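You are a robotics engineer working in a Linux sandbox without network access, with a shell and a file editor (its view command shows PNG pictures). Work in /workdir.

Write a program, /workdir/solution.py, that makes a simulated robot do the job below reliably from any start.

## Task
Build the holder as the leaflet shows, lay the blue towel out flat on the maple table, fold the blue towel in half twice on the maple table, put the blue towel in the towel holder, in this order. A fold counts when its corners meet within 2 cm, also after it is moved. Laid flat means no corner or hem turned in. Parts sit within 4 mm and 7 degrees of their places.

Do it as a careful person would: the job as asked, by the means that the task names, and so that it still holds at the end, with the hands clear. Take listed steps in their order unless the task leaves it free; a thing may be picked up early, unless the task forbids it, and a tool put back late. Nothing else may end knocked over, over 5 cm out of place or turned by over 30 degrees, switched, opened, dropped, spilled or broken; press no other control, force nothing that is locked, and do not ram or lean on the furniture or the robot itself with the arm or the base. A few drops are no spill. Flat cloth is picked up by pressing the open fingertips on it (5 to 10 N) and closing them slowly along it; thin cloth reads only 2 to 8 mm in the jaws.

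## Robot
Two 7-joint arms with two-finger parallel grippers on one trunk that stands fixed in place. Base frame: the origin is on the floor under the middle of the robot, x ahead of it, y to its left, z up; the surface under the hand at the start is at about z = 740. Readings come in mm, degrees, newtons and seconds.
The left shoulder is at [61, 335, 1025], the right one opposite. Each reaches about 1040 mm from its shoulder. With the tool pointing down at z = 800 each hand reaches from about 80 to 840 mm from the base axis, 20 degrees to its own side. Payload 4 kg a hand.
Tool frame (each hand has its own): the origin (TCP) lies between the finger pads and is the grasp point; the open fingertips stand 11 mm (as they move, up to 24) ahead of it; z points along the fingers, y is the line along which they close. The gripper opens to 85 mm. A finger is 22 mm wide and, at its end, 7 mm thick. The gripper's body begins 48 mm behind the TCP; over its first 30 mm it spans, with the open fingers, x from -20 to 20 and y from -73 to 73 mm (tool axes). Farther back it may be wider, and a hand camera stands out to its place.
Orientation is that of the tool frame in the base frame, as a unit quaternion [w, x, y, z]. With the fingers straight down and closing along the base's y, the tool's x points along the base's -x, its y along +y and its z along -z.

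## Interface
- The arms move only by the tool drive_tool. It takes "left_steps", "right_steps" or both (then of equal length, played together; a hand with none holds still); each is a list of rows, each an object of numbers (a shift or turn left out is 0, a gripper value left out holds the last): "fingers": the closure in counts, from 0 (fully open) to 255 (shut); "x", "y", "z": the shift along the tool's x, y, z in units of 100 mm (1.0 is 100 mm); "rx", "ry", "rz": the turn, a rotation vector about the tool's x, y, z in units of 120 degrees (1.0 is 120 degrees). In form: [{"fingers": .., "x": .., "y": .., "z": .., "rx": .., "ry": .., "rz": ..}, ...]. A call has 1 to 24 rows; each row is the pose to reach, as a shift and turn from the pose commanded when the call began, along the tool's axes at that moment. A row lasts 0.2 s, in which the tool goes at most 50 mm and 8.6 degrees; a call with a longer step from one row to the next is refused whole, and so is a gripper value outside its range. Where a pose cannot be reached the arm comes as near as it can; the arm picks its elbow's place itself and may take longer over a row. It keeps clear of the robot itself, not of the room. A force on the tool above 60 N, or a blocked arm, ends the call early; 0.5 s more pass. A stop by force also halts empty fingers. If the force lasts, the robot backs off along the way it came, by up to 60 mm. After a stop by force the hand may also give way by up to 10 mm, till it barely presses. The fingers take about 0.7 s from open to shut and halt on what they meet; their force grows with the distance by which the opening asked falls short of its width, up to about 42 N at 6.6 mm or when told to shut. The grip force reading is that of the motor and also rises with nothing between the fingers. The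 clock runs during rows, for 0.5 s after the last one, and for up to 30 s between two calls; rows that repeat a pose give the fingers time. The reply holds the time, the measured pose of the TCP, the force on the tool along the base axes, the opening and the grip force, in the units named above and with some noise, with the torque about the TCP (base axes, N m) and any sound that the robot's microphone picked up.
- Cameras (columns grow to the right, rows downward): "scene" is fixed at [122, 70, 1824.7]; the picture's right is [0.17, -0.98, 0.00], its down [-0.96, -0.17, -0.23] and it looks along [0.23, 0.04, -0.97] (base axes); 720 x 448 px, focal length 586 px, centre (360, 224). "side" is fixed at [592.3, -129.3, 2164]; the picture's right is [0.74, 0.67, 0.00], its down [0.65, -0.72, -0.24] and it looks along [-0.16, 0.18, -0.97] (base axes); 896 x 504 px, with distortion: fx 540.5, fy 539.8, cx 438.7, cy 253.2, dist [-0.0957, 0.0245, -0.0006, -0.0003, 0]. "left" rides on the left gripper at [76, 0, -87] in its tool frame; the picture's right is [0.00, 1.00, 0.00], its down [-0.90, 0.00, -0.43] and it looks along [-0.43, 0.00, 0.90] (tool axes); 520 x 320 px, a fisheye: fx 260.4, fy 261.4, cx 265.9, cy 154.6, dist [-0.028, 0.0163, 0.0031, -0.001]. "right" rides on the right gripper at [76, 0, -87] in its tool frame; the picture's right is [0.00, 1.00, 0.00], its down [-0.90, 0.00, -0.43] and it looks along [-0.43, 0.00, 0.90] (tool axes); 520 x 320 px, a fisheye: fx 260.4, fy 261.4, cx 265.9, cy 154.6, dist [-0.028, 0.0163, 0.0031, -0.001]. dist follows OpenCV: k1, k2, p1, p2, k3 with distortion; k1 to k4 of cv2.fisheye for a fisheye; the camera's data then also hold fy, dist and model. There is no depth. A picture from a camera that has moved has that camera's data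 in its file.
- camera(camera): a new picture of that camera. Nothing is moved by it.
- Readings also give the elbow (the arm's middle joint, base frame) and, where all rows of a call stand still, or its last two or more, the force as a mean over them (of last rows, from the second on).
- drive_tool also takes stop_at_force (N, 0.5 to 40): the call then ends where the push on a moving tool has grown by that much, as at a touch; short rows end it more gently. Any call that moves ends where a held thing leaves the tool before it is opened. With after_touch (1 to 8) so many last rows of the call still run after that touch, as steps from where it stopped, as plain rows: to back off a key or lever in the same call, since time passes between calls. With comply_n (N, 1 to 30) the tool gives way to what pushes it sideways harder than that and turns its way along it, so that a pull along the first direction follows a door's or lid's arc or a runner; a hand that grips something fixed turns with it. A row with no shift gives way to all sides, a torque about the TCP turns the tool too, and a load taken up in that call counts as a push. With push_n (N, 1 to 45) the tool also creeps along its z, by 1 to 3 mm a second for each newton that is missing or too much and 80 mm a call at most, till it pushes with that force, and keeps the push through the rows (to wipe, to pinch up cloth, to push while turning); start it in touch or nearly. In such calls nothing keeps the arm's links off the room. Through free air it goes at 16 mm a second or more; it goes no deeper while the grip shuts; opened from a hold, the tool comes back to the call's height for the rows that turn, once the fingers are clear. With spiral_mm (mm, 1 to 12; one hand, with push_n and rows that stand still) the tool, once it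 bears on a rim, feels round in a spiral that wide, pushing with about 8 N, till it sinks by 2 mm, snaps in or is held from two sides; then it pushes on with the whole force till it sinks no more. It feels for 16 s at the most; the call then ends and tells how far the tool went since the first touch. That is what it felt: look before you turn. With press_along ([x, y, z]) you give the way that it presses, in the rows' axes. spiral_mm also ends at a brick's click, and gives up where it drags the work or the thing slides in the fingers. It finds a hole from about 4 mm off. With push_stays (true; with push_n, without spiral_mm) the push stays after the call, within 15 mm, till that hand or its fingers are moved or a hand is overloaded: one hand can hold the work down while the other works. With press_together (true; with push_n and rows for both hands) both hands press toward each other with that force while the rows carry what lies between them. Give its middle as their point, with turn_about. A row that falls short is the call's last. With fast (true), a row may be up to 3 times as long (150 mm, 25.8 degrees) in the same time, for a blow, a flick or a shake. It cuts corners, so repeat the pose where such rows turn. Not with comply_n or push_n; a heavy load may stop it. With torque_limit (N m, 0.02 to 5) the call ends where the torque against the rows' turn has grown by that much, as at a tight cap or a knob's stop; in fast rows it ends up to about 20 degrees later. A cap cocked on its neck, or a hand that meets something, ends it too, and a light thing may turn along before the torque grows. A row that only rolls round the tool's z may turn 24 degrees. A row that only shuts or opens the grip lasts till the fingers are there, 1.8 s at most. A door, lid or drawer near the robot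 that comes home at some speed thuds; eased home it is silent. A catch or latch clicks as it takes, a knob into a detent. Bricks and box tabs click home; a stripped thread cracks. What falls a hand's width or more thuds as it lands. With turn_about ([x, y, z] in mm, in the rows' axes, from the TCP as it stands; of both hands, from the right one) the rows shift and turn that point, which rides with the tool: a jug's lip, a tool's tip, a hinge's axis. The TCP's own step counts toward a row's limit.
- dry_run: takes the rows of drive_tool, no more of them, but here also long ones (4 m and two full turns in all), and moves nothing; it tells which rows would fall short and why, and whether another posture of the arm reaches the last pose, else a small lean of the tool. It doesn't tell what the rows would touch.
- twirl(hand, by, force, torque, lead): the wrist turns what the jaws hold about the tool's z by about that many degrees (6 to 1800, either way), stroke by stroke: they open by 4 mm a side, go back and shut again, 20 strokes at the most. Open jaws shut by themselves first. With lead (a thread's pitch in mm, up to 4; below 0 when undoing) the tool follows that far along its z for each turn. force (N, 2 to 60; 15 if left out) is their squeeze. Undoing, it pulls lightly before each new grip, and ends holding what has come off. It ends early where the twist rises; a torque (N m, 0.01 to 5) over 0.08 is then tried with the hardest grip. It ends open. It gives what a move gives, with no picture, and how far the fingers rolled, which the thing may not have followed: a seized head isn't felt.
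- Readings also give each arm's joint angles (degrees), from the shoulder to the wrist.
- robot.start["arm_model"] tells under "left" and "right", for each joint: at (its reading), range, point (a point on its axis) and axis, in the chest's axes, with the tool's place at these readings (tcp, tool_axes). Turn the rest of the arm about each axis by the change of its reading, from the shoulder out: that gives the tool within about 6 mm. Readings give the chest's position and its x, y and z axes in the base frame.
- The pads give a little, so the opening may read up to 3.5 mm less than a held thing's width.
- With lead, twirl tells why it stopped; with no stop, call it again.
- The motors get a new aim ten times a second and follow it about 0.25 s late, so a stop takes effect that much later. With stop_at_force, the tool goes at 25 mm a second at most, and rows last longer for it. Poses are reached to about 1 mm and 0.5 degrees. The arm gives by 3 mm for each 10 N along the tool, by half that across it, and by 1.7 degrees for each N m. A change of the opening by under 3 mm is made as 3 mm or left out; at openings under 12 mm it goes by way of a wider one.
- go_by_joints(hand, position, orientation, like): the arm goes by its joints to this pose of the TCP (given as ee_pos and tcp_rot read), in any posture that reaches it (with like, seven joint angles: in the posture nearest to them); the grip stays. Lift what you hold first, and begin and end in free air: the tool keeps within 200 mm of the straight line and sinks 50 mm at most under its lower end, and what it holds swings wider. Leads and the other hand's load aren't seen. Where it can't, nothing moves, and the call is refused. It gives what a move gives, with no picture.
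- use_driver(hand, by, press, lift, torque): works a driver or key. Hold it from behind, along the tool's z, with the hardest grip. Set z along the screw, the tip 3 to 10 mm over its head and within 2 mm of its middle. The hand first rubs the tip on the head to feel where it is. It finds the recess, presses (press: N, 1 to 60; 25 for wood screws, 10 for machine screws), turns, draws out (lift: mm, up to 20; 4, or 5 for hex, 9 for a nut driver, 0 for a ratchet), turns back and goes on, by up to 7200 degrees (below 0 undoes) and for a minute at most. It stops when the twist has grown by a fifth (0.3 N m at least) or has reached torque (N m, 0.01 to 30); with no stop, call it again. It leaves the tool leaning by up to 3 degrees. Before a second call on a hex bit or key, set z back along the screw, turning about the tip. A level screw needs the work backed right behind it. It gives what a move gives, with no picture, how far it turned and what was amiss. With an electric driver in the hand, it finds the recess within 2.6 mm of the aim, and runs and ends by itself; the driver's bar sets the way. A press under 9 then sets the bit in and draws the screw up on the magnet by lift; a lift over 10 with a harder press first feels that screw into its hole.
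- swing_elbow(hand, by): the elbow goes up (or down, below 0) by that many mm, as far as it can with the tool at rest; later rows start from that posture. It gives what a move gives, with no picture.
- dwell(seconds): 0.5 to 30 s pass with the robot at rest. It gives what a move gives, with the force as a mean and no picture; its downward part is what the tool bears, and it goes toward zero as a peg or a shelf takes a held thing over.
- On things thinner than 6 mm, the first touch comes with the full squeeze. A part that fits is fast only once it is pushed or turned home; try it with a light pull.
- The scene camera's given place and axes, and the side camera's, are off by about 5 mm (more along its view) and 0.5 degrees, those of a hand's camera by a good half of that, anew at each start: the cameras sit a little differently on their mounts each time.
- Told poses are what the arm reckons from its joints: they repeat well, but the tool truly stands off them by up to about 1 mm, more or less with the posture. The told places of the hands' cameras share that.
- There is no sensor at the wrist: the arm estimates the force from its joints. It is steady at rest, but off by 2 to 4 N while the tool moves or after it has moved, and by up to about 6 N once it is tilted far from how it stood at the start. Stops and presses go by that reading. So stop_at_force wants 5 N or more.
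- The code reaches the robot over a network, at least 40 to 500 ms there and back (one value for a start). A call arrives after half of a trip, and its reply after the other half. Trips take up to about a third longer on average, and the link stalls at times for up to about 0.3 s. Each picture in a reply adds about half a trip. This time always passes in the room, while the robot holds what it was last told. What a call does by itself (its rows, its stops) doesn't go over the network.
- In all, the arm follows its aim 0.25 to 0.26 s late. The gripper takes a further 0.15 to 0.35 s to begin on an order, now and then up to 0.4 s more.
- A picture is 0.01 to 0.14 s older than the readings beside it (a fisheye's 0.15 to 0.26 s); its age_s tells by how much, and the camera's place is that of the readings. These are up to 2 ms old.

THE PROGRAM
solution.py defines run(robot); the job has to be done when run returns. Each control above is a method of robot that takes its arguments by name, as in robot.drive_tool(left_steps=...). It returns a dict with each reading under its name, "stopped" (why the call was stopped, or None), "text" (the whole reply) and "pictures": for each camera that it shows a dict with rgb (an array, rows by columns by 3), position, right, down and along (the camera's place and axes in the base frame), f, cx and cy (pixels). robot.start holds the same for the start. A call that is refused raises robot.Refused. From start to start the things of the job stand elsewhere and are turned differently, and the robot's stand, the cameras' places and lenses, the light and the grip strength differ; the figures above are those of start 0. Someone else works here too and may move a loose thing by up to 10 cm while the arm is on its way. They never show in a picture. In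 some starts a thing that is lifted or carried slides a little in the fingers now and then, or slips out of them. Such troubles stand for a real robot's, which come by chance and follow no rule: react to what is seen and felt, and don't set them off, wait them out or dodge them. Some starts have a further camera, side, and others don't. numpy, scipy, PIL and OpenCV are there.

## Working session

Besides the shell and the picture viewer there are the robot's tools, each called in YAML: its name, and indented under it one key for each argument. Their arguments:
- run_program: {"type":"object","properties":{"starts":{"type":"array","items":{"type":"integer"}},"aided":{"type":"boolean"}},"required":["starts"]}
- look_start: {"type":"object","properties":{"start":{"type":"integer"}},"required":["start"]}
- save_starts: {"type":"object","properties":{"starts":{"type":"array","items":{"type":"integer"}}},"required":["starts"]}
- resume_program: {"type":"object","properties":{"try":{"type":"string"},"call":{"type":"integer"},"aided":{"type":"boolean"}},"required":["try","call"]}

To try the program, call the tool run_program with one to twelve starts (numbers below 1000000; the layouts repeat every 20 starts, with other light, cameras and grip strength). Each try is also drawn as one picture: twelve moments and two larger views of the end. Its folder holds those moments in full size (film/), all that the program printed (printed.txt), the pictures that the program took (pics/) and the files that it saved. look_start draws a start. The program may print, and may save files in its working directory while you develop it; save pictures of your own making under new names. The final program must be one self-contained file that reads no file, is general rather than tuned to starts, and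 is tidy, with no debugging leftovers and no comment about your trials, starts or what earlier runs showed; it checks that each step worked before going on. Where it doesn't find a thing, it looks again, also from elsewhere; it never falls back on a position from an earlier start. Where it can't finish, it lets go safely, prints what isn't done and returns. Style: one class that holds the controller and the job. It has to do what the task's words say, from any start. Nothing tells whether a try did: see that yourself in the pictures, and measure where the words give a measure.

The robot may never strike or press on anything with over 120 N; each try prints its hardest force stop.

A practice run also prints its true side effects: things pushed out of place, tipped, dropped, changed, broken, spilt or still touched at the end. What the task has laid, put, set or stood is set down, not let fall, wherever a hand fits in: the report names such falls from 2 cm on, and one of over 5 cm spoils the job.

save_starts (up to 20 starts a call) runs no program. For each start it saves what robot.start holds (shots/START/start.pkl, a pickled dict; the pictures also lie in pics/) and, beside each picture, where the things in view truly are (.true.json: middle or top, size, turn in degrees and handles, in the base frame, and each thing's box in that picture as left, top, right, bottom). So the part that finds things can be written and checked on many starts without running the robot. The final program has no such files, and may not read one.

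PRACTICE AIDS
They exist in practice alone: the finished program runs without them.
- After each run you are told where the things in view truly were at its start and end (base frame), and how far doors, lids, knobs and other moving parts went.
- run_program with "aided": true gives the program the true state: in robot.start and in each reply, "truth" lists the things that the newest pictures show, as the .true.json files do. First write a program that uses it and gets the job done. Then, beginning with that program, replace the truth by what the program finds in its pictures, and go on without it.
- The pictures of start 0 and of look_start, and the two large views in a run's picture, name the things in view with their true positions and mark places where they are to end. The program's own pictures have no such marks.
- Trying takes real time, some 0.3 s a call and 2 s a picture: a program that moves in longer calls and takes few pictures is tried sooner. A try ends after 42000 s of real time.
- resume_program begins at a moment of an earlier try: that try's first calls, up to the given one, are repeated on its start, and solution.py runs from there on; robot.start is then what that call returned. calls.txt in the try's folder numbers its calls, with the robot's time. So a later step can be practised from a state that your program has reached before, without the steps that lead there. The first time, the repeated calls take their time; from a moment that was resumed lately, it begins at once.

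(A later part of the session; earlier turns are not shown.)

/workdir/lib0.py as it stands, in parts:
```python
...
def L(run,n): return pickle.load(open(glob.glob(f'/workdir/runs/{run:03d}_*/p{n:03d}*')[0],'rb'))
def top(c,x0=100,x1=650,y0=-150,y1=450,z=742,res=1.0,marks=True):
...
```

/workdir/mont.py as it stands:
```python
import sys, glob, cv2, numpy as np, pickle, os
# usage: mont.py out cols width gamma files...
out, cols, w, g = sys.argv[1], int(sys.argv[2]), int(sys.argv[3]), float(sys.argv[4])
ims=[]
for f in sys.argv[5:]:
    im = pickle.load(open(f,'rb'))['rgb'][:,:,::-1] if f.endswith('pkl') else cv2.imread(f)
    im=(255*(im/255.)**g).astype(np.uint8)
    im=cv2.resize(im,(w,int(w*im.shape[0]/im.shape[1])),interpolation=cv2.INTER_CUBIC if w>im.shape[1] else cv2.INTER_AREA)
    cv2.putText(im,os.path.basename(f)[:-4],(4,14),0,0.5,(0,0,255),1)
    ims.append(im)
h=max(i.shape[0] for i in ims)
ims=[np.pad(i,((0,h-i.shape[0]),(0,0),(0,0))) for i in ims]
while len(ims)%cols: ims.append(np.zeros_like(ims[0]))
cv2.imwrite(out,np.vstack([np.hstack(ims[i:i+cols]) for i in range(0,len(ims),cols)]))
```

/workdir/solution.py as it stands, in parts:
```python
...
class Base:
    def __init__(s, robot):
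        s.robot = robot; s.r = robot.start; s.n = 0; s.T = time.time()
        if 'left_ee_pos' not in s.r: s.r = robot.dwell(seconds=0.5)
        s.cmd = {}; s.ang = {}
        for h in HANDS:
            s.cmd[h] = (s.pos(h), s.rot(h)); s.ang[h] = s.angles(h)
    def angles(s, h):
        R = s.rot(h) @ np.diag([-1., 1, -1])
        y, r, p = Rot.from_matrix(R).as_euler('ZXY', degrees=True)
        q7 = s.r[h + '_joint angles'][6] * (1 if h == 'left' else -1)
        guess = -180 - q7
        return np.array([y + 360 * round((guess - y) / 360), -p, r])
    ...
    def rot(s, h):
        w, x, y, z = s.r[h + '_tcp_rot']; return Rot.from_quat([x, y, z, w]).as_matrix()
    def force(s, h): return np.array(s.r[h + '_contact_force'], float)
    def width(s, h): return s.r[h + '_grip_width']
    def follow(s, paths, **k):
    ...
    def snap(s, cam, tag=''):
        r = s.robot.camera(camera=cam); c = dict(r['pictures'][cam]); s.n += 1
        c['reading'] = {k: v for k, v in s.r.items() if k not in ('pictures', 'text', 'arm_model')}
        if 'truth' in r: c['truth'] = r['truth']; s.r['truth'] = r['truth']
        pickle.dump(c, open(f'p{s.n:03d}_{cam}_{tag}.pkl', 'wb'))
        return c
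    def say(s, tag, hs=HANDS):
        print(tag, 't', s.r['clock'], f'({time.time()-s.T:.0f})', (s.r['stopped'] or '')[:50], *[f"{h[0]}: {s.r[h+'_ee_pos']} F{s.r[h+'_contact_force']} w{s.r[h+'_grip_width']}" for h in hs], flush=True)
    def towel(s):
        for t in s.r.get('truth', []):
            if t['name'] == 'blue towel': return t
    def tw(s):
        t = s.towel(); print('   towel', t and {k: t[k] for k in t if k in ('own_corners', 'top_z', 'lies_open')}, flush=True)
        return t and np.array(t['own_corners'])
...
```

```bash
cd /workdir; cat > motion.py <<'E'
import numpy as np, cv2, time, pickle
from scipy.spatial.transform import Rotation
HANDS = ('left', 'right')
TIP = 24.0
WRIST = 309.0
REACH = (268.0, 705.0)
TABLE = 740.0

def frame(yaw, pitch=0.0, roll=0.0):
    return Rotation.from_euler('ZXY', [yaw, roll, 180 - pitch], degrees=True).as_matrix()
def heading(deg): return np.array([np.cos(np.radians(deg)), np.sin(np.radians(deg))])
def bearing(v): return float(np.degrees(np.arctan2(v[1], v[0])))
def wrap(deg, about=0.0, period=360.0): return about + (deg - about + period / 2) % period - period / 2
def unit(v): return np.asarray(v, float) / (np.linalg.norm(v) + 1e-12)
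def ext(w): return 24 - 57 * (np.cos(np.radians(6)) - np.sqrt(1 - (w / 114 - 0.1045) ** 2))
def pose(p, yaw, pitch=0.0, roll=0.0): return np.array([*p, yaw, pitch, roll], float)

class Motion:
    """pose = (x, y, z of the shut fingertips, yaw, pitch, roll)"""
    def __init__(s, robot):
        s.robot = robot; s.r = robot.start; s.n = 0; s.T = time.time()
        if 'left_ee_pos' not in s.r: s.r = robot.dwell(seconds=0.5)
        s.shoulder = {'left': np.array([61, 335, 1025.]), 'right': np.array([61, -335, 1025.])}
        s.cmd = {}; s.at = {}
        for h in HANDS: s.sync(h)
    def sync(s, h):
        R = s.rot(h); s.cmd[h] = (s.pos(h), R)
        y, r, p = Rotation.from_matrix(R @ np.diag([-1., 1, -1])).as_euler('ZXY', degrees=True)
        q7 = s.r[h + '_joint angles'][6] * (1 if h == 'left' else -1)
        fore = s.pos(h) - WRIST * R[:, 2] - np.array(s.r[h + '_elbow'])
        s.at[h] = pose(s.tip(h), wrap(y, bearing(fore) - 180 - q7), -p, r)
    def pos(s, h): return np.array(s.r[h + '_ee_pos'], float)
    def rot(s, h):
        w, x, y, z = s.r[h + '_tcp_rot']; return Rotation.from_quat([x, y, z, w]).as_matrix()
    def tip(s, h): return s.pos(h) + TIP * s.rot(h)[:, 2]
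    def force(s, h): return np.array(s.r[h + '_contact_force'], float)
    def width(s, h): return s.r[h + '_grip_width']
    def span(s, h, q): return np.linalg.norm(q[:3] - (TIP + WRIST) * frame(*q[3:])[:, 2] - s.shoulder[h])
    def tool(s, h, q):
        R = frame(*q[3:]); v = q[:3] - s.shoulder[h]; r = np.linalg.norm(v); l = TIP + WRIST
        lo, hi = (np.arccos(np.clip((r * r + l * l - d * d) / (2 * l * r), -1, 1)) for d in REACH)
        phi = np.arccos(np.clip(R[:, 2] @ v / r, -1, 1))
        R = Rotation.from_rotvec(unit(np.cross(v, R[:, 2])) * (np.clip(phi, lo, hi) - phi)).as_matrix() @ R
        return q[:3] - TIP * R[:, 2], R
    def play(s, paths, widths=None, **k):
        n = len(next(iter(paths.values())))
        for i in range(0, n, 24):
            rows = {}
            for h, path in paths.items():
                p0, R0 = s.cmd[h]; rr = []
                for j in range(i, min(n, i + 24)):
                    p, R = s.tool(h, path[j])
                    d = R0.T @ (p - p0) / 100; v = Rotation.from_matrix(R0.T @ R).as_rotvec(degrees=True) / 120
                    r = dict(zip(('x', 'y', 'z', 'rx', 'ry', 'rz'), map(float, (*d, *v))))
                    if widths and h in widths: r['fingers'] = float(np.clip(255 * (1 - np.broadcast_to(widths[h], n)[j] / 85), 0, 255))
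                    rr.append(r)
                rows[h + '_steps'] = rr
            s.r = s.robot.drive_tool(**rows, **k)
            ok = not s.r['stopped']
            for h, path in paths.items():
                q = path[min(n, i + 24) - 1]; p, R = s.tool(h, q)
                off = np.linalg.norm(s.pos(h) - p); ao = np.degrees(Rotation.from_matrix(R.T @ s.rot(h)).magnitude())
                if 'push_n' in k and ao < 3:
                    s.at[h] = pose(s.tip(h), *q[3:]); s.cmd[h] = (s.pos(h) + 0.3 * k['push_n'] * R[:, 2], R)
                    s.at[h][:3] += 0.3 * k['push_n'] * R[:, 2]
                elif s.r['stopped'] or off > 8 or ao > 3:
                    if not s.r['stopped']: print('   SHORT', h, round(off), round(ao), s.r[h + '_joint angles'], [l[:200] for l in s.r['text'].split('\n') if 'row' in l])
                    s.sync(h); ok = False
                else:
                    s.at[h] = q.copy(); s.cmd[h] = (p if off < 1.5 else s.pos(h), R if ao < 0.7 else s.rot(h))
            if not ok: return False
        return True
    def trace(s, curve, step=40.0, turn=7.5, hold=0, widths=None, ease=False, **k):
        t = np.linspace(0, 1, 41); fine = [curve(u) for u in t]; cost = np.zeros(40)
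        for h in fine[0]:
            T = [s.tool(h, f[h]) for f in fine]
            cost = np.maximum(cost, [max(np.linalg.norm(b[0] - a[0]) / step, np.degrees(Rotation.from_matrix(a[1].T @ b[1]).magnitude()) / turn) for a, b in zip(T, T[1:])])
        total = np.concatenate([[0], np.cumsum(cost + 1e-6)])
        n = max(1, int(np.ceil(total[-1] + (2 if ease else 0))))
        gains = np.ones(n)
        if ease and n > 4: gains[[0, 1, -2, -1]] = (0.33, 0.67, 0.67, 0.33)
        rows = [curve(u) for u in np.interp(np.cumsum(gains) / gains.sum() * total[-1], total, t)]
        rows += rows[-1:] * hold
        return s.play({h: [r[h] for r in rows] for h in fine[0]}, widths, **k)
    def go(s, goals, **k):
        start = {h: s.at[h].copy() for h in goals}
        return s.trace(lambda u: {h: start[h] + u * (goals[h] - start[h]) for h in goals}, **k)
    def shift(s, hands, d, **k):
        return s.go({h: s.at[h] + [*d, 0, 0, 0] for h in hands}, **k)
    def snap(s, cam, tag=''):
        r = s.robot.camera(camera=cam); c = dict(r['pictures'][cam]); s.n += 1
        c['reading'] = {k: v for k, v in s.r.items() if k not in ('pictures', 'text', 'arm_model')}
        if 'truth' in r: c['truth'] = r['truth']; s.r['truth'] = r['truth']
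        pickle.dump(c, open(f'p{s.n:03d}_{cam}_{tag}.pkl', 'wb'))
        return c
    def say(s, tag, hs=HANDS):
        print(tag, 't', s.r['clock'], f'({time.time()-s.T:.0f})', (s.r['stopped'] or '')[:20], *[f"{h[0]}: {s.tip(h).round(1).tolist()} F{s.r[h+'_contact_force']} w{s.r[h+'_grip_width']}" for h in hs], flush=True)
    def towel(s):
        for t in s.r.get('truth', []):
            if t['name'] == 'blue towel': return t
    def tw(s):
        t = s.towel(); print('   towel', t and {k: t[k] for k in t if k in ('own_corners', 'top_z', 'lies_open')}, flush=True)
        return t and np.array(t['own_corners'])
E
cat > cloth0.py <<'E'
class Cloth(Motion):
    def azimuth(s, h, p): return bearing(np.asarray(p)[:2] - s.shoulder[h][:2])
    def grasp_pose(s, h, xy, inward, turn=0.0, end=None):
        end = xy if end is None else end
        yaw = wrap(bearing(inward), (s.azimuth(h, xy) + s.azimuth(h, end) - turn) / 2 - 180, 180)
        for pitch in sorted(np.arange(-40, 41, 2.0), key=abs):
            q = pose([*xy, TABLE], yaw, pitch)
            if REACH[0] + 2 < s.span(h, q) < REACH[1] - 2: return q
    def pinch(s, goals, w, push=7, high=45):
        hs = list(goals)
        def at(h, v, z):
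            q = goals[h].copy(); R = frame(*q[3:])
            q[:3] += (TIP - ext(v)) * R[:, 2]; q[2] += z + 11 * abs(R[2, 0]); return q
        s.go({h: at(h, w, high) for h in hs}, widths={h: w for h in hs}, hold=1)
        s.go({h: at(h, w, 3) for h in hs}, step=22)
        s.play({h: [s.at[h]] * 3 for h in hs}, push_n=push); s.say('  press', hs)
        vs = np.linspace(w, 0, int(w / 6) + 1)[1:]
        s.play({h: [s.at[h] + at(h, v, 0) - at(h, w, 0) for v in vs] for h in hs}, {h: vs for h in hs}, push_n=push); s.say('  shut', hs)
    def lift_pair(s, centre, angle, gap, z, **k):
        """angle: bearing from the right hand to the left hand"""
        a, b = s.at['left'].copy(), s.at['right'].copy()
        c0 = (a[:3] + b[:3]) / 2; g0 = np.linalg.norm(a[:2] - b[:2]); a0 = bearing(a[:2] - b[:2]); da = wrap(angle - a0)
        yaws = k.pop('yaws', None) or {'left': a[3] + da, 'right': b[3] + da}
        def curve(u):
            c = c0 + u * (np.array([*centre, z]) - c0); d = np.array([*heading(a0 + u * da), 0]) * (g0 + u * (gap - g0)) / 2
            return {h: pose(c + sg * d, q[3] + u * (yaws[h] - q[3]), *(q[4:] * (1 - u))) for h, q, sg in (('left', a, 1), ('right', b, -1))}
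        return s.trace(curve, **k)
    def stretch(s, limit, force=5):
        a, b = s.at['left'], s.at['right']; d = unit(a[:3] - b[:3]); e = np.array([*d, 0, 0, 0]) * (limit - np.linalg.norm(a[:3] - b[:3])) / 2
        s.go({'left': a + e, 'right': b - e}, step=4, stop_at_force=force)
        g = np.linalg.norm(s.tip('left') - s.tip('right')); s.say(f'stretch {g:.0f}'); return g
E
cat > e8.py <<'E'
def run(robot):
    b = Cloth(robot)
    c3=np.array([470,141.]); u=heading(112); n=heading(202)
    qr=b.grasp_pose('right',c3+33*u+12*n,n); ql=pose([356,283,740],-90)
    print(qr)
    b.go({'left':ql+[0,100,200,0,0,0],'right':qr+[0,0,150,0,0,0]}); b.snap('right')
    b.pinch({'right':qr},48); b.snap('right')
    b.pinch({'left':ql},45)
    b.shift(HANDS,[0,0,60],step=25); b.say('lift'); b.snap('right'); b.tw()
    if min(b.width('left'),b.width('right'))<0.5: return
    b.lift_pair([400,200],130,140,1000,step=30); b.say('up')
    b.lift_pair([400,220],180,140,1170,step=30); b.say('up')
    g=b.stretch(300); b.snap('scene'); b.tw()
    b.lift_pair([410,370],180,g-6,1170,step=25,ease=True,hold=4); b.say('start'); b.snap('side'); b.tw()
    b.shift(HANDS,[0,-400,-420],step=26); b.say('laid'); b.snap('side'); b.tw()
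    b.shift(HANDS,[0,0,0],widths={h:60 for h in HANDS})
    b.shift(HANDS,[0,0,100])
    b.go({'left':pose([400,150,980],-180,-20),'right':pose([400,-250,1000],-150)},widths={h:85 for h in HANDS}); b.snap('left'); b.tw()
E
cat motion.py cloth0.py e8.py > solution.py
```

```text
(no output)
```

run_program:
  starts: [0]
  aided: true

```text
start 0: the program ran to its end; ended at 46 s after 25 calls; force stops 0; side effects: none; picture: runs/010_start0/film.png
truly, at the start (base frame, mm): towel holder middle [388.0, -211.0, 749.0], turned -78.0 degrees; side slat middle [363.0, 501.0, 782.0], turned -94.0 degrees; side slat middle [360.0, 461.0, 782.0], turned -94.0 degrees; cross slat middle [357.0, 422.0, 786.0], turned -94.0 degrees; blue towel middle [382.0, 136.0, 761.0], its own corners [[458.0, 46.0, 741.0], [402.0, 133.0, 741.0], [352.0, 297.0, 741.0], [470.0, 141.0, 741.0]], 27% lying open; maple table top [585.0, 120.0, 740.0], turned -90.0 degrees; towel holder top [370.0, -214.0, 759.0], turned -78.0 degrees; towel holder leaflet middle [696.0, 138.0, 873.0], turned -88.0 degrees; slat board middle [360.0, 461.0, 754.0], turned -94.0 degrees
truly, at the end (base frame, mm): towel holder middle [388.0, -211.0, 749.0], turned -78.0 degrees; side slat middle [363.0, 501.0, 782.0], turned -94.0 degrees; side slat middle [360.0, 461.0, 782.0], turned -94.0 degrees; cross slat middle [357.0, 422.0, 786.0], turned -94.0 degrees; blue towel middle [415.0, 75.0, 744.0], its own corners [[516.0, 274.0, 745.0], [345.0, 243.0, 743.0], [326.0, -32.0, 741.0], [512.0, 7.0, 742.0]], 64% lying open; maple table top [585.0, 120.0, 740.0], turned -90.0 degrees; towel holder top [370.0, -214.0, 759.0], turned -78.0 degrees; towel holder leaflet middle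 [696.0, 138.0, 873.0], turned -88.0 degrees; slat board middle [360.0, 461.0, 754.0], turned -94.0 degrees
[ 446.51177616  167.10178808  740.         -158.            0.
    0.        ]
  press t 9.2 (20)  r: [447.0, 167.4, 738.4] F[0.5, -1.8, 7.0] w48.5
  shut t 12.7 (37)  r: [448.4, 168.1, 741.5] F[-0.3, -1.7, 7.4] w2.2
  press t 17.2 (60)  l: [356.2, 282.7, 737.8] F[-1.3, 0.4, 9.9] w45.5
  shut t 20.5 (81)  l: [355.4, 282.9, 740.4] F[-0.8, 0.9, 8.7] w13.3
lift t 21.8 (93)  l: [356.2, 283.2, 798.3] F[-1.3, -0.6, -1.7] w13.3 r: [446.1, 166.8, 796.3] F[0.7, 0.6, -0.5] w2.2
   towel {'top_z': 826.0, 'own_corners': [[459.0, 46.0, 741.0], [403.0, 133.0, 741.0], [350.0, 293.0, 799.0], [460.0, 164.0, 780.0]], 'lies_open': 0.24}
up t 24.3 (112)  l: [355.0, 253.6, 999.6] F[-1.5, -1.8, -0.2] w13.3 r: [445.5, 146.2, 1000.5] F[0.8, -1.1, 0.2] w2.2
up t 26.6 (126)  l: [330.4, 219.5, 1169.6] F[-1.4, 0.0, -0.5] w13.3 r: [470.6, 220.5, 1169.2] F[1.0, -1.1, -1.2] w2.2
stretch 152 t 28.1 (136) stopped in row 4 (le l: [323.7, 220.1, 1169.7] F[0.9, -1.0, -0.9] w13.3 r: [475.8, 221.5, 1171.7] F[-0.5, -0.5, -1.6] w2.2
   towel {'top_z': 1198.0, 'own_corners': [[502.0, 205.0, 813.0], [342.0, 223.0, 833.0], [313.0, 222.0, 1170.0], [490.0, 235.0, 1161.0]], 'lies_open': 0.11}
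start t 31.7 (160)  l: [336.2, 370.0, 1169.4] F[-0.6, -0.3, -0.6] w13.3 r: [484.5, 369.3, 1168.5] F[0.7, -1.6, -0.2] w2.2
   towel {'top_z': 1198.0, 'own_corners': [[498.0, 349.0, 800.0], [343.0, 374.0, 833.0], [325.0, 372.0, 1170.0], [500.0, 386.0, 1166.0]], 'lies_open': 0.1}
laid t 37.4 (196)  l: [334.2, -31.2, 750.1] F[0.7, 1.2, -0.2] w13.3 r: [484.7, -31.0, 750.8] F[0.7, -1.1, 1.5] w2.2
   towel {'top_z': 778.0, 'own_corners': [[516.0, 274.0, 745.0], [345.0, 243.0, 743.0], [323.0, -29.0, 751.0], [504.0, -24.0, 742.0]], 'lies_open': 0.62}
   towel {'top_z': 771.0, 'own_corners': [[516.0, 274.0, 745.0], [345.0, 243.0, 743.0], [326.0, -32.0, 741.0], [512.0, 7.0, 742.0]], 'lies_open': 0.64}
```

```bash
cd /workdir; python3 mont.py v/a.png 3 560 0.8 runs/010_start0/p0*pkl; tail -1 runs/010_start0/calls.txt
```

```text
25 45.4 s camera
```

View /workdir/v/a.png

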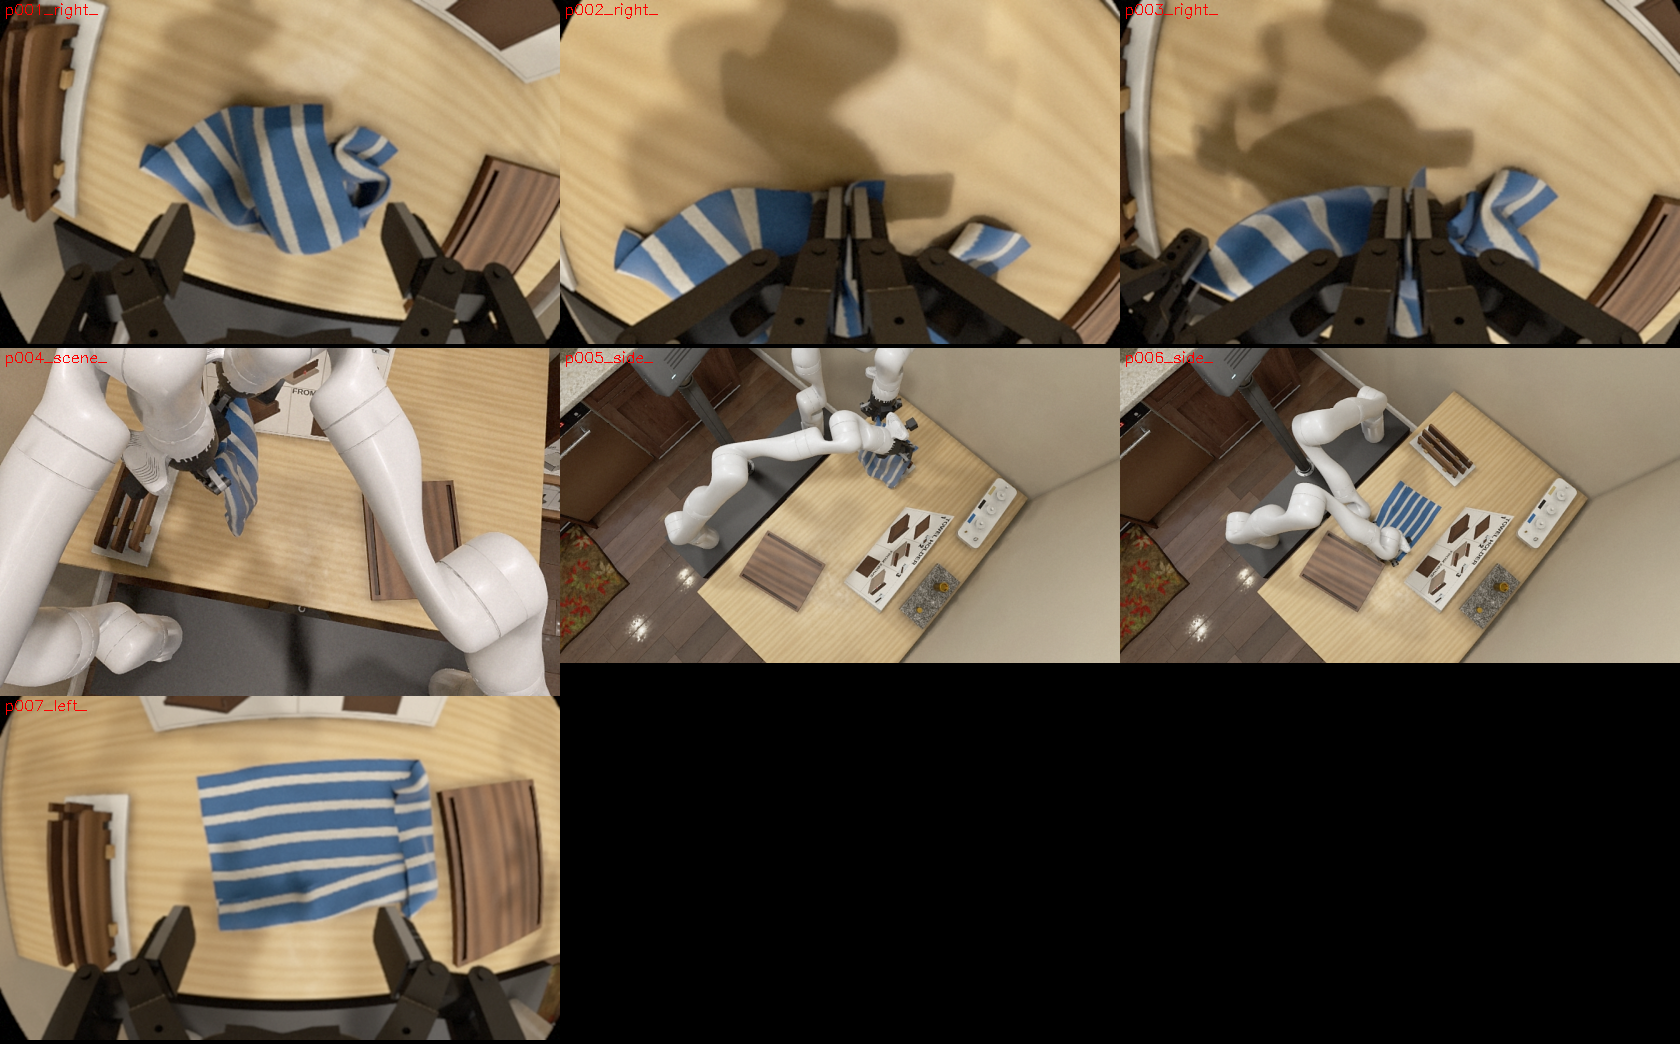

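```bash
cd /workdir; sed -n 12,19p runs/010_start0/calls.txt; cat >> cloth0.py <<'E'
    def unpinch(s, hs, w, outward, push=4):
        s.go({h: s.at[h] * [1, 1, 0, 1, 1, 1] + [0, 0, 743 + 11 * abs(s.rot(h)[2, 0]), 0, 0, 0] for h in hs}, step=10)
        s.play({h: [s.at[h]] * 2 for h in hs}, push_n=push); s.say('  press', hs)
        vs = np.linspace(0, w, int(w / 6) + 1)[1:]
        s.play({h: [s.at[h] + [*((TIP - ext(v)) * s.rot(h)[:, 2] + np.array([*outward[h], 0]) * v / 2), 0, 0, 0] for v in vs] for h in hs}, {h: vs for h in hs}, push_n=push); s.say('  open', hs)
        s.shift(hs, [0, 0, 70], step=25)
E
cat > e8.py <<'E'
def run(robot):
    b = Cloth(robot); print(b.at)
    for g in (150,160,170,180,190):
        b.lift_pair([400,220],180,g,1170); b.say(f'gap {g}')
    g=180
    b.lift_pair([410,-40],180,g-6,1145,step=25,ease=True,hold=4); b.say('start'); b.snap('side'); b.tw()
    b.shift(HANDS,[0,400,-392],step=26); b.say('laid'); b.snap('side'); b.tw()
    b.unpinch(HANDS,54,{'left':(0,0),'right':(1,0)})
    b.go({'left':pose([400,150,980],-180,-20),'right':pose([400,-250,1000],-150)},widths={h:85 for h in HANDS}); b.snap('left'); b.tw()
E
cat motion.py cloth0.py e8.py > solution.py
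```

```text
12 21.8 s drive_tool
13 22.1 s camera
14 24.3 s drive_tool
15 26.6 s drive_tool
16 28.1 s drive_tool
17 28.4 s camera
18 31.7 s drive_tool
19 31.9 s camera
```

resume_program:
  try: "010_start0"
  call: 15
  aided: true

```text
start 0: the program ran to its end; ended at 55 s after 15 calls; force stops 2, the hardest at 86 N; side effects: none; picture: runs/011_start0/film.png
truly, at the start (base frame, mm): towel holder middle [388.0, -211.0, 749.0], turned -78.0 degrees; side slat middle [363.0, 501.0, 782.0], turned -94.0 degrees; side slat middle [360.0, 461.0, 782.0], turned -94.0 degrees; cross slat middle [357.0, 422.0, 786.0], turned -94.0 degrees; blue towel middle [382.0, 136.0, 761.0], its own corners [[458.0, 46.0, 741.0], [402.0, 133.0, 741.0], [352.0, 297.0, 741.0], [470.0, 141.0, 741.0]], 27% lying open; maple table top [585.0, 120.0, 740.0], turned -90.0 degrees; towel holder top [370.0, -214.0, 759.0], turned -78.0 degrees; towel holder leaflet middle [696.0, 138.0, 873.0], turned -88.0 degrees; slat board middle [360.0, 461.0, 754.0], turned -94.0 degrees
truly, at the end (base frame, mm): towel holder middle [388.0, -211.0, 749.0], turned -78.0 degrees; side slat middle [375.0, 516.0, 782.0], turned -100.0 degrees; side slat middle [368.0, 476.0, 782.0], turned -100.0 degrees; cross slat middle [361.0, 437.0, 786.0], turned -100.0 degrees; blue towel middle [427.0, 230.0, 749.0], its own corners [[571.0, 99.0, 741.0], [330.0, 50.0, 741.0], [305.0, 416.0, 754.0], [528.0, 413.0, 741.0]], 77% lying open; maple table top [585.0, 120.0, 740.0], turned -90.0 degrees; towel holder top [370.0, -214.0, 759.0], turned -78.0 degrees; towel holder leaflet middle [696.0, 138.0, 873.0], turned -88.0 degrees; slat board middle [368.0, 477.0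, 754.0], turned -100.0 degrees
{'left': array([ 3.30277407e+02,  2.19574382e+02,  1.16970024e+03, -3.91533819e+01,
        3.11818726e-02,  2.54382784e-01]), 'right': array([ 470.28320176,  220.57790677, 1169.3000033 , -108.86700193,
        -23.93813333,    8.40543248])}
gap 150 t 27.5 (6)  l: [325.4, 221.0, 1170.1] F[0.7, -1.4, 0.5] w13.3 r: [475.1, 219.9, 1170.6] F[0.4, -1.3, -0.9] w2.2
gap 160 t 28.4 (11)  l: [321.6, 221.0, 1170.4] F[5.7, -0.9, -1.7] w13.3 r: [476.6, 221.3, 1172.0] F[-4.9, -1.2, -1.3] w2.2
gap 170 t 29.2 (17)  l: [318.7, 220.8, 1170.4] F[13.6, 0.7, -1.3] w13.3 r: [478.1, 222.0, 1169.9] F[-12.8, -2.9, -0.7] w2.2
   SHORT right 9 1 [58.4, 36.4, 21.0, 35.7, -15.3, 81.8, 24.1] []
gap 180 t 31.2 (28)  l: [305.2, 218.6, 1169.5] F[2.4, 0.3, -0.6] w11.5 r: [499.2, 216.6, 1169.4] F[-2.0, -0.7, -0.8] w2.2
gap 190 t 32.0 (32)  l: [304.9, 219.8, 1169.6] F[1.6, -0.6, -1.1] w11.5 r: [496.7, 219.8, 1170.2] F[0.0, -0.8, -0.9] w2.2
   SHORT left 50 0 [-87.5, -31.1, -92.9, 65.5, -33.1, 109.4, -159.4] ['left hand out of reach, approached as far as the arm can: row 10 (row 10: the arm would meet the other arm; short by 3.0 mm and 0.0 degrees)']
   SHORT right 47 3 [45.0, 34.6, 21.0, 35.2, -12.5, 108.2, 36.8] ['left hand out of reach, approached as far as the arm can: row 10 (row 10: the arm would meet the other arm; short by 3.0 mm and 0.0 degrees)']
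start t 38.1 (65)  l: [319.1, 10.2, 1148.8] F[0.7, -1.4, -2.3] w11.1 r: [495.6, 7.5, 1150.3] F[0.3, 0.1, 0.0] w2.2
   towel {'top_z': 1166.0, 'own_corners': [[573.0, -36.0, 811.0], [351.0, -10.0, 778.0], [308.0, 12.0, 1150.0], [509.0, 16.0, 1135.0]], 'lies_open': 0.15}
laid t 43.7 (96) stopped in row 22 (l l: [321.2, 399.3, 776.4] F[-3.0, -5.5, 11.8] w11.1 r: [494.5, 404.6, 760.9] F[1.0, -0.6, -0.5] w2.2
   towel {'top_z': 788.0, 'own_corners': [[571.0, 99.0, 741.0], [333.0, 48.0, 741.0], [311.0, 401.0, 777.0], [513.0, 415.0, 755.0]], 'lies_open': 0.72}
  press t 46.4 (116)  l: [321.9, 400.1, 775.8] F[-0.9, -3.7, 3.4] w11.1 r: [495.7, 405.0, 760.0] F[0.9, -1.9, 3.2] w2.2
  open t 48.9 (133)  l: [322.8, 401.1, 772.9] F[0.2, -1.4, 0.7] w54.4 r: [522.7, 405.5, 756.9] F[-1.9, -3.5, 2.8] w54.8
   towel {'top_z': 786.0, 'own_corners': [[571.0, 99.0, 741.0], [330.0, 50.0, 741.0], [305.0, 416.0, 754.0], [528.0, 413.0, 741.0]], 'lies_open': 0.77}
```

```bash
cd /workdir; python3 -c "
from lib0 import *
cv2.imwrite('v/a.png',top(L(11,3),res=0.8))"; tail -1 runs/011_start0/calls.txt
```

```text
30 54.9 s camera
```

View /workdir/v/a.png

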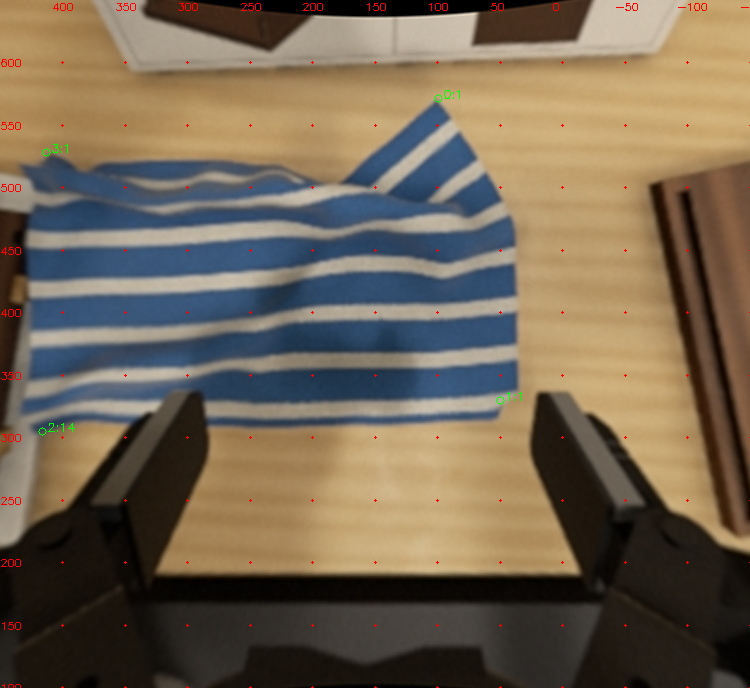

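```bash
cd /workdir; cat > cloth0.py <<'E'
class Cloth(Motion):
    def azimuth(s, h, p): return bearing(np.asarray(p)[:2] - s.shoulder[h][:2])
    def grasp_pose(s, h, xy, inward, turn=0.0, end=None, yaw=None):
        end = xy if end is None else end
        if yaw is None: yaw = wrap(bearing(inward), (s.azimuth(h, xy) + s.azimuth(h, end) - turn) / 2 - 180, 180)
        else: yaw = wrap(yaw, s.azimuth(h, xy) - 180)
        for pitch in sorted(np.arange(-40, 41, 2.0), key=abs):
            q = pose([*xy, TABLE], yaw, pitch)
            if REACH[0] + 2 < s.span(h, q) < REACH[1] - 2: return q
    def pinch(s, goals, w, push=7, high=45):
        hs = list(goals)
        def at(h, v, z):
            q = goals[h].copy(); R = frame(*q[3:])
            q[:3] += (TIP - ext(v)) * R[:, 2]; q[2] += z + 11 * abs(R[2, 0]); return q
        assert s.go({h: at(h, w, high) for h in hs}, widths={h: w for h in hs}, hold=1)
        s.go({h: at(h, w, 3) for h in hs}, step=22)
        s.play({h: [s.at[h]] * 3 for h in hs}, push_n=push); s.say('  press', hs)
        vs = np.linspace(w, 0, int(w / 6) + 1)[1:]
        s.play({h: [s.at[h] + at(h, v, 0) - at(h, w, 0) for v in vs] for h in hs}, {h: vs for h in hs}, push_n=push); s.say('  shut', hs)
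    def pair(s):
        a, b = s.at['left'], s.at['right']
        return (a[:3] + b[:3]) / 2, bearing(a[:2] - b[:2]), np.linalg.norm(a[:2] - b[:2])
    def carry(s, centre, angle, gap, splay=0.0, **k):
        c0, a0, g0 = s.pair(); da = wrap(angle - a0); q0 = {h: s.at[h].copy() for h in HANDS}
        def curve(u):
            c = c0 + u * (np.asarray(centre) - c0); d = np.array([*heading(a0 + u * da), 0]) * (g0 + u * (gap - g0)) / 2; out = {}
            for h, sg in zip(HANDS, (1, -1)):
                y = q0[h][3] + da; lean = -sg * splay * np.array([np.sin(np.radians(y)), np.cos(np.radians(y))])
                out[h] = pose(c + sg * d, q0[h][3] + u * da, *(q0[h][4:] + u * (lean - q0[h][4:])))
            return out
        return s.trace(curve, **k)
    def stretch(s, limit, force=5):
        a, b = s.at['left'], s.at['right']; d = unit(a[:3] - b[:3]); e = np.array([*d, 0, 0, 0]) * (limit - np.linalg.norm(a[:3] - b[:3])) / 2
        s.go({'left': a + e, 'right': b - e}, step=4, stop_at_force=force)
        g = np.linalg.norm(s.tip('left') - s.tip('right')); s.say(f'stretch {g:.0f}'); return g
    def unpinch(s, hs, w, outward, push=4):
        s.go({h: s.at[h] * [1, 1, 0, 1, 1, 1] + [0, 0, 743 + 11 * abs(s.rot(h)[2, 0]), 0, 0, 0] for h in hs}, step=10)
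        s.play({h: [s.at[h]] * 2 for h in hs}, push_n=push); s.say('  press', hs)
        vs = np.linspace(0, w, int(w / 6) + 1)[1:]
        s.play({h: [s.at[h] + [*((TIP - ext(v)) * s.rot(h)[:, 2] + np.array([*outward[h], 0]) * v / 2), 0, 0, 0] for v in vs] for h in hs}, {h: vs for h in hs}, push_n=push); s.say('  open', hs)
        s.shift(hs, [0, 0, 70], step=25)
    def look(s, y=150):
        s.go({'left':pose([400,y,980],-180,-20),'right':pose([400,-200,950],-150)},widths={h:85 for h in HANDS}); s.snap('left'); return s.tw()
E
cat > e8.py <<'E'
def run(robot):
    b = Cloth(robot)
    g=150
    assert b.carry([410,-50,1135],180,g,20,step=25,ease=True,hold=4); b.say('start'); b.snap('side'); b.tw()
    assert b.carry([410,335,755],180,g,12,step=26); b.say('laid'); b.snap('side'); b.tw()
    b.unpinch(HANDS,54,{'left':(-1,0),'right':(1,0)})
    b.look()
E
cat motion.py cloth0.py e8.py > solution.py; python3 -c "
from motion import *
for y in (-90,-180,-30):
    lean=-20*np.array([np.sin(np.radians(y)), np.cos(np.radians(y))]); print(frame(y,*lean)[:,2].round(2))"
```

```text
[ 0.   -0.34 -0.94]
[-0.   -0.34 -0.94]
[ 0.   -0.34 -0.94]
```

resume_program:
  try: "010_start0"
  call: 15
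  aided: true

```text
start 0: the program ran to its end; ended at 48 s after 10 calls; force stops 0; side effects: none; picture: runs/012_start0/film.png
truly, at the start (base frame, mm): towel holder middle [388.0, -211.0, 749.0], turned -78.0 degrees; side slat middle [363.0, 501.0, 782.0], turned -94.0 degrees; side slat middle [360.0, 461.0, 782.0], turned -94.0 degrees; cross slat middle [357.0, 422.0, 786.0], turned -94.0 degrees; blue towel middle [382.0, 136.0, 761.0], its own corners [[458.0, 46.0, 741.0], [402.0, 133.0, 741.0], [352.0, 297.0, 741.0], [470.0, 141.0, 741.0]], 27% lying open; maple table top [585.0, 120.0, 740.0], turned -90.0 degrees; towel holder top [370.0, -214.0, 759.0], turned -78.0 degrees; towel holder leaflet middle [696.0, 138.0, 873.0], turned -88.0 degrees; slat board middle [360.0, 461.0, 754.0], turned -94.0 degrees
truly, at the end (base frame, mm): towel holder middle [388.0, -211.0, 749.0], turned -78.0 degrees; side slat middle [363.0, 501.0, 782.0], turned -94.0 degrees; side slat middle [360.0, 461.0, 782.0], turned -94.0 degrees; cross slat middle [357.0, 422.0, 786.0], turned -94.0 degrees; blue towel middle [411.0, 162.0, 744.0], its own corners [[529.0, -37.0, 741.0], [358.0, -4.0, 741.0], [325.0, 343.0, 741.0], [548.0, 342.0, 741.0]], 78% lying open; maple table top [585.0, 120.0, 740.0], turned -90.0 degrees; towel holder top [370.0, -214.0, 759.0], turned -78.0 degrees; towel holder leaflet middle [696.0, 138.0, 873.0], turned -88.0 degrees; slat board middle [360.0, 461.0, 754.0], turned -94.0 degrees
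start t 31.0 (29)  l: [335.9, -49.1, 1135.8] F[0.6, 0.8, -1.1] w13.3 r: [485.5, -49.8, 1134.1] F[0.1, -0.6, -1.1] w2.2
   towel {'top_z': 1162.0, 'own_corners': [[515.0, -75.0, 778.0], [338.0, -35.0, 805.0], [325.0, -48.0, 1136.0], [497.0, -35.0, 1121.0]], 'lies_open': 0.11}
laid t 36.4 (65)  l: [332.9, 333.8, 753.9] F[0.6, -0.7, 0.7] w13.3 r: [483.9, 337.1, 756.3] F[-0.8, -0.2, -0.5] w2.2
   towel {'top_z': 781.0, 'own_corners': [[529.0, -37.0, 741.0], [358.0, -4.0, 741.0], [322.0, 335.0, 755.0], [498.0, 349.0, 744.0]], 'lies_open': 0.71}
  press t 38.9 (86)  l: [335.4, 333.8, 743.5] F[-0.9, 0.9, 2.8] w13.3 r: [485.5, 335.8, 746.3] F[-0.2, -0.4, 3.2] w2.2
  open t 41.4 (100)  l: [310.1, 333.6, 742.9] F[1.9, -2.1, 4.4] w54.0 r: [512.7, 338.0, 741.2] F[0.2, -0.6, 3.4] w54.4
   towel {'top_z': 767.0, 'own_corners': [[529.0, -37.0, 741.0], [358.0, -4.0, 741.0], [325.0, 343.0, 741.0], [548.0, 342.0, 741.0]], 'lies_open': 0.78}
```

```bash
cd /workdir; python3 -c "
from lib0 import *
cv2.imwrite('v/a.png',top(L(12,3),res=0.8))"; tail -1 runs/012_start0/calls.txt
```

```text
25 47.9 s camera
```

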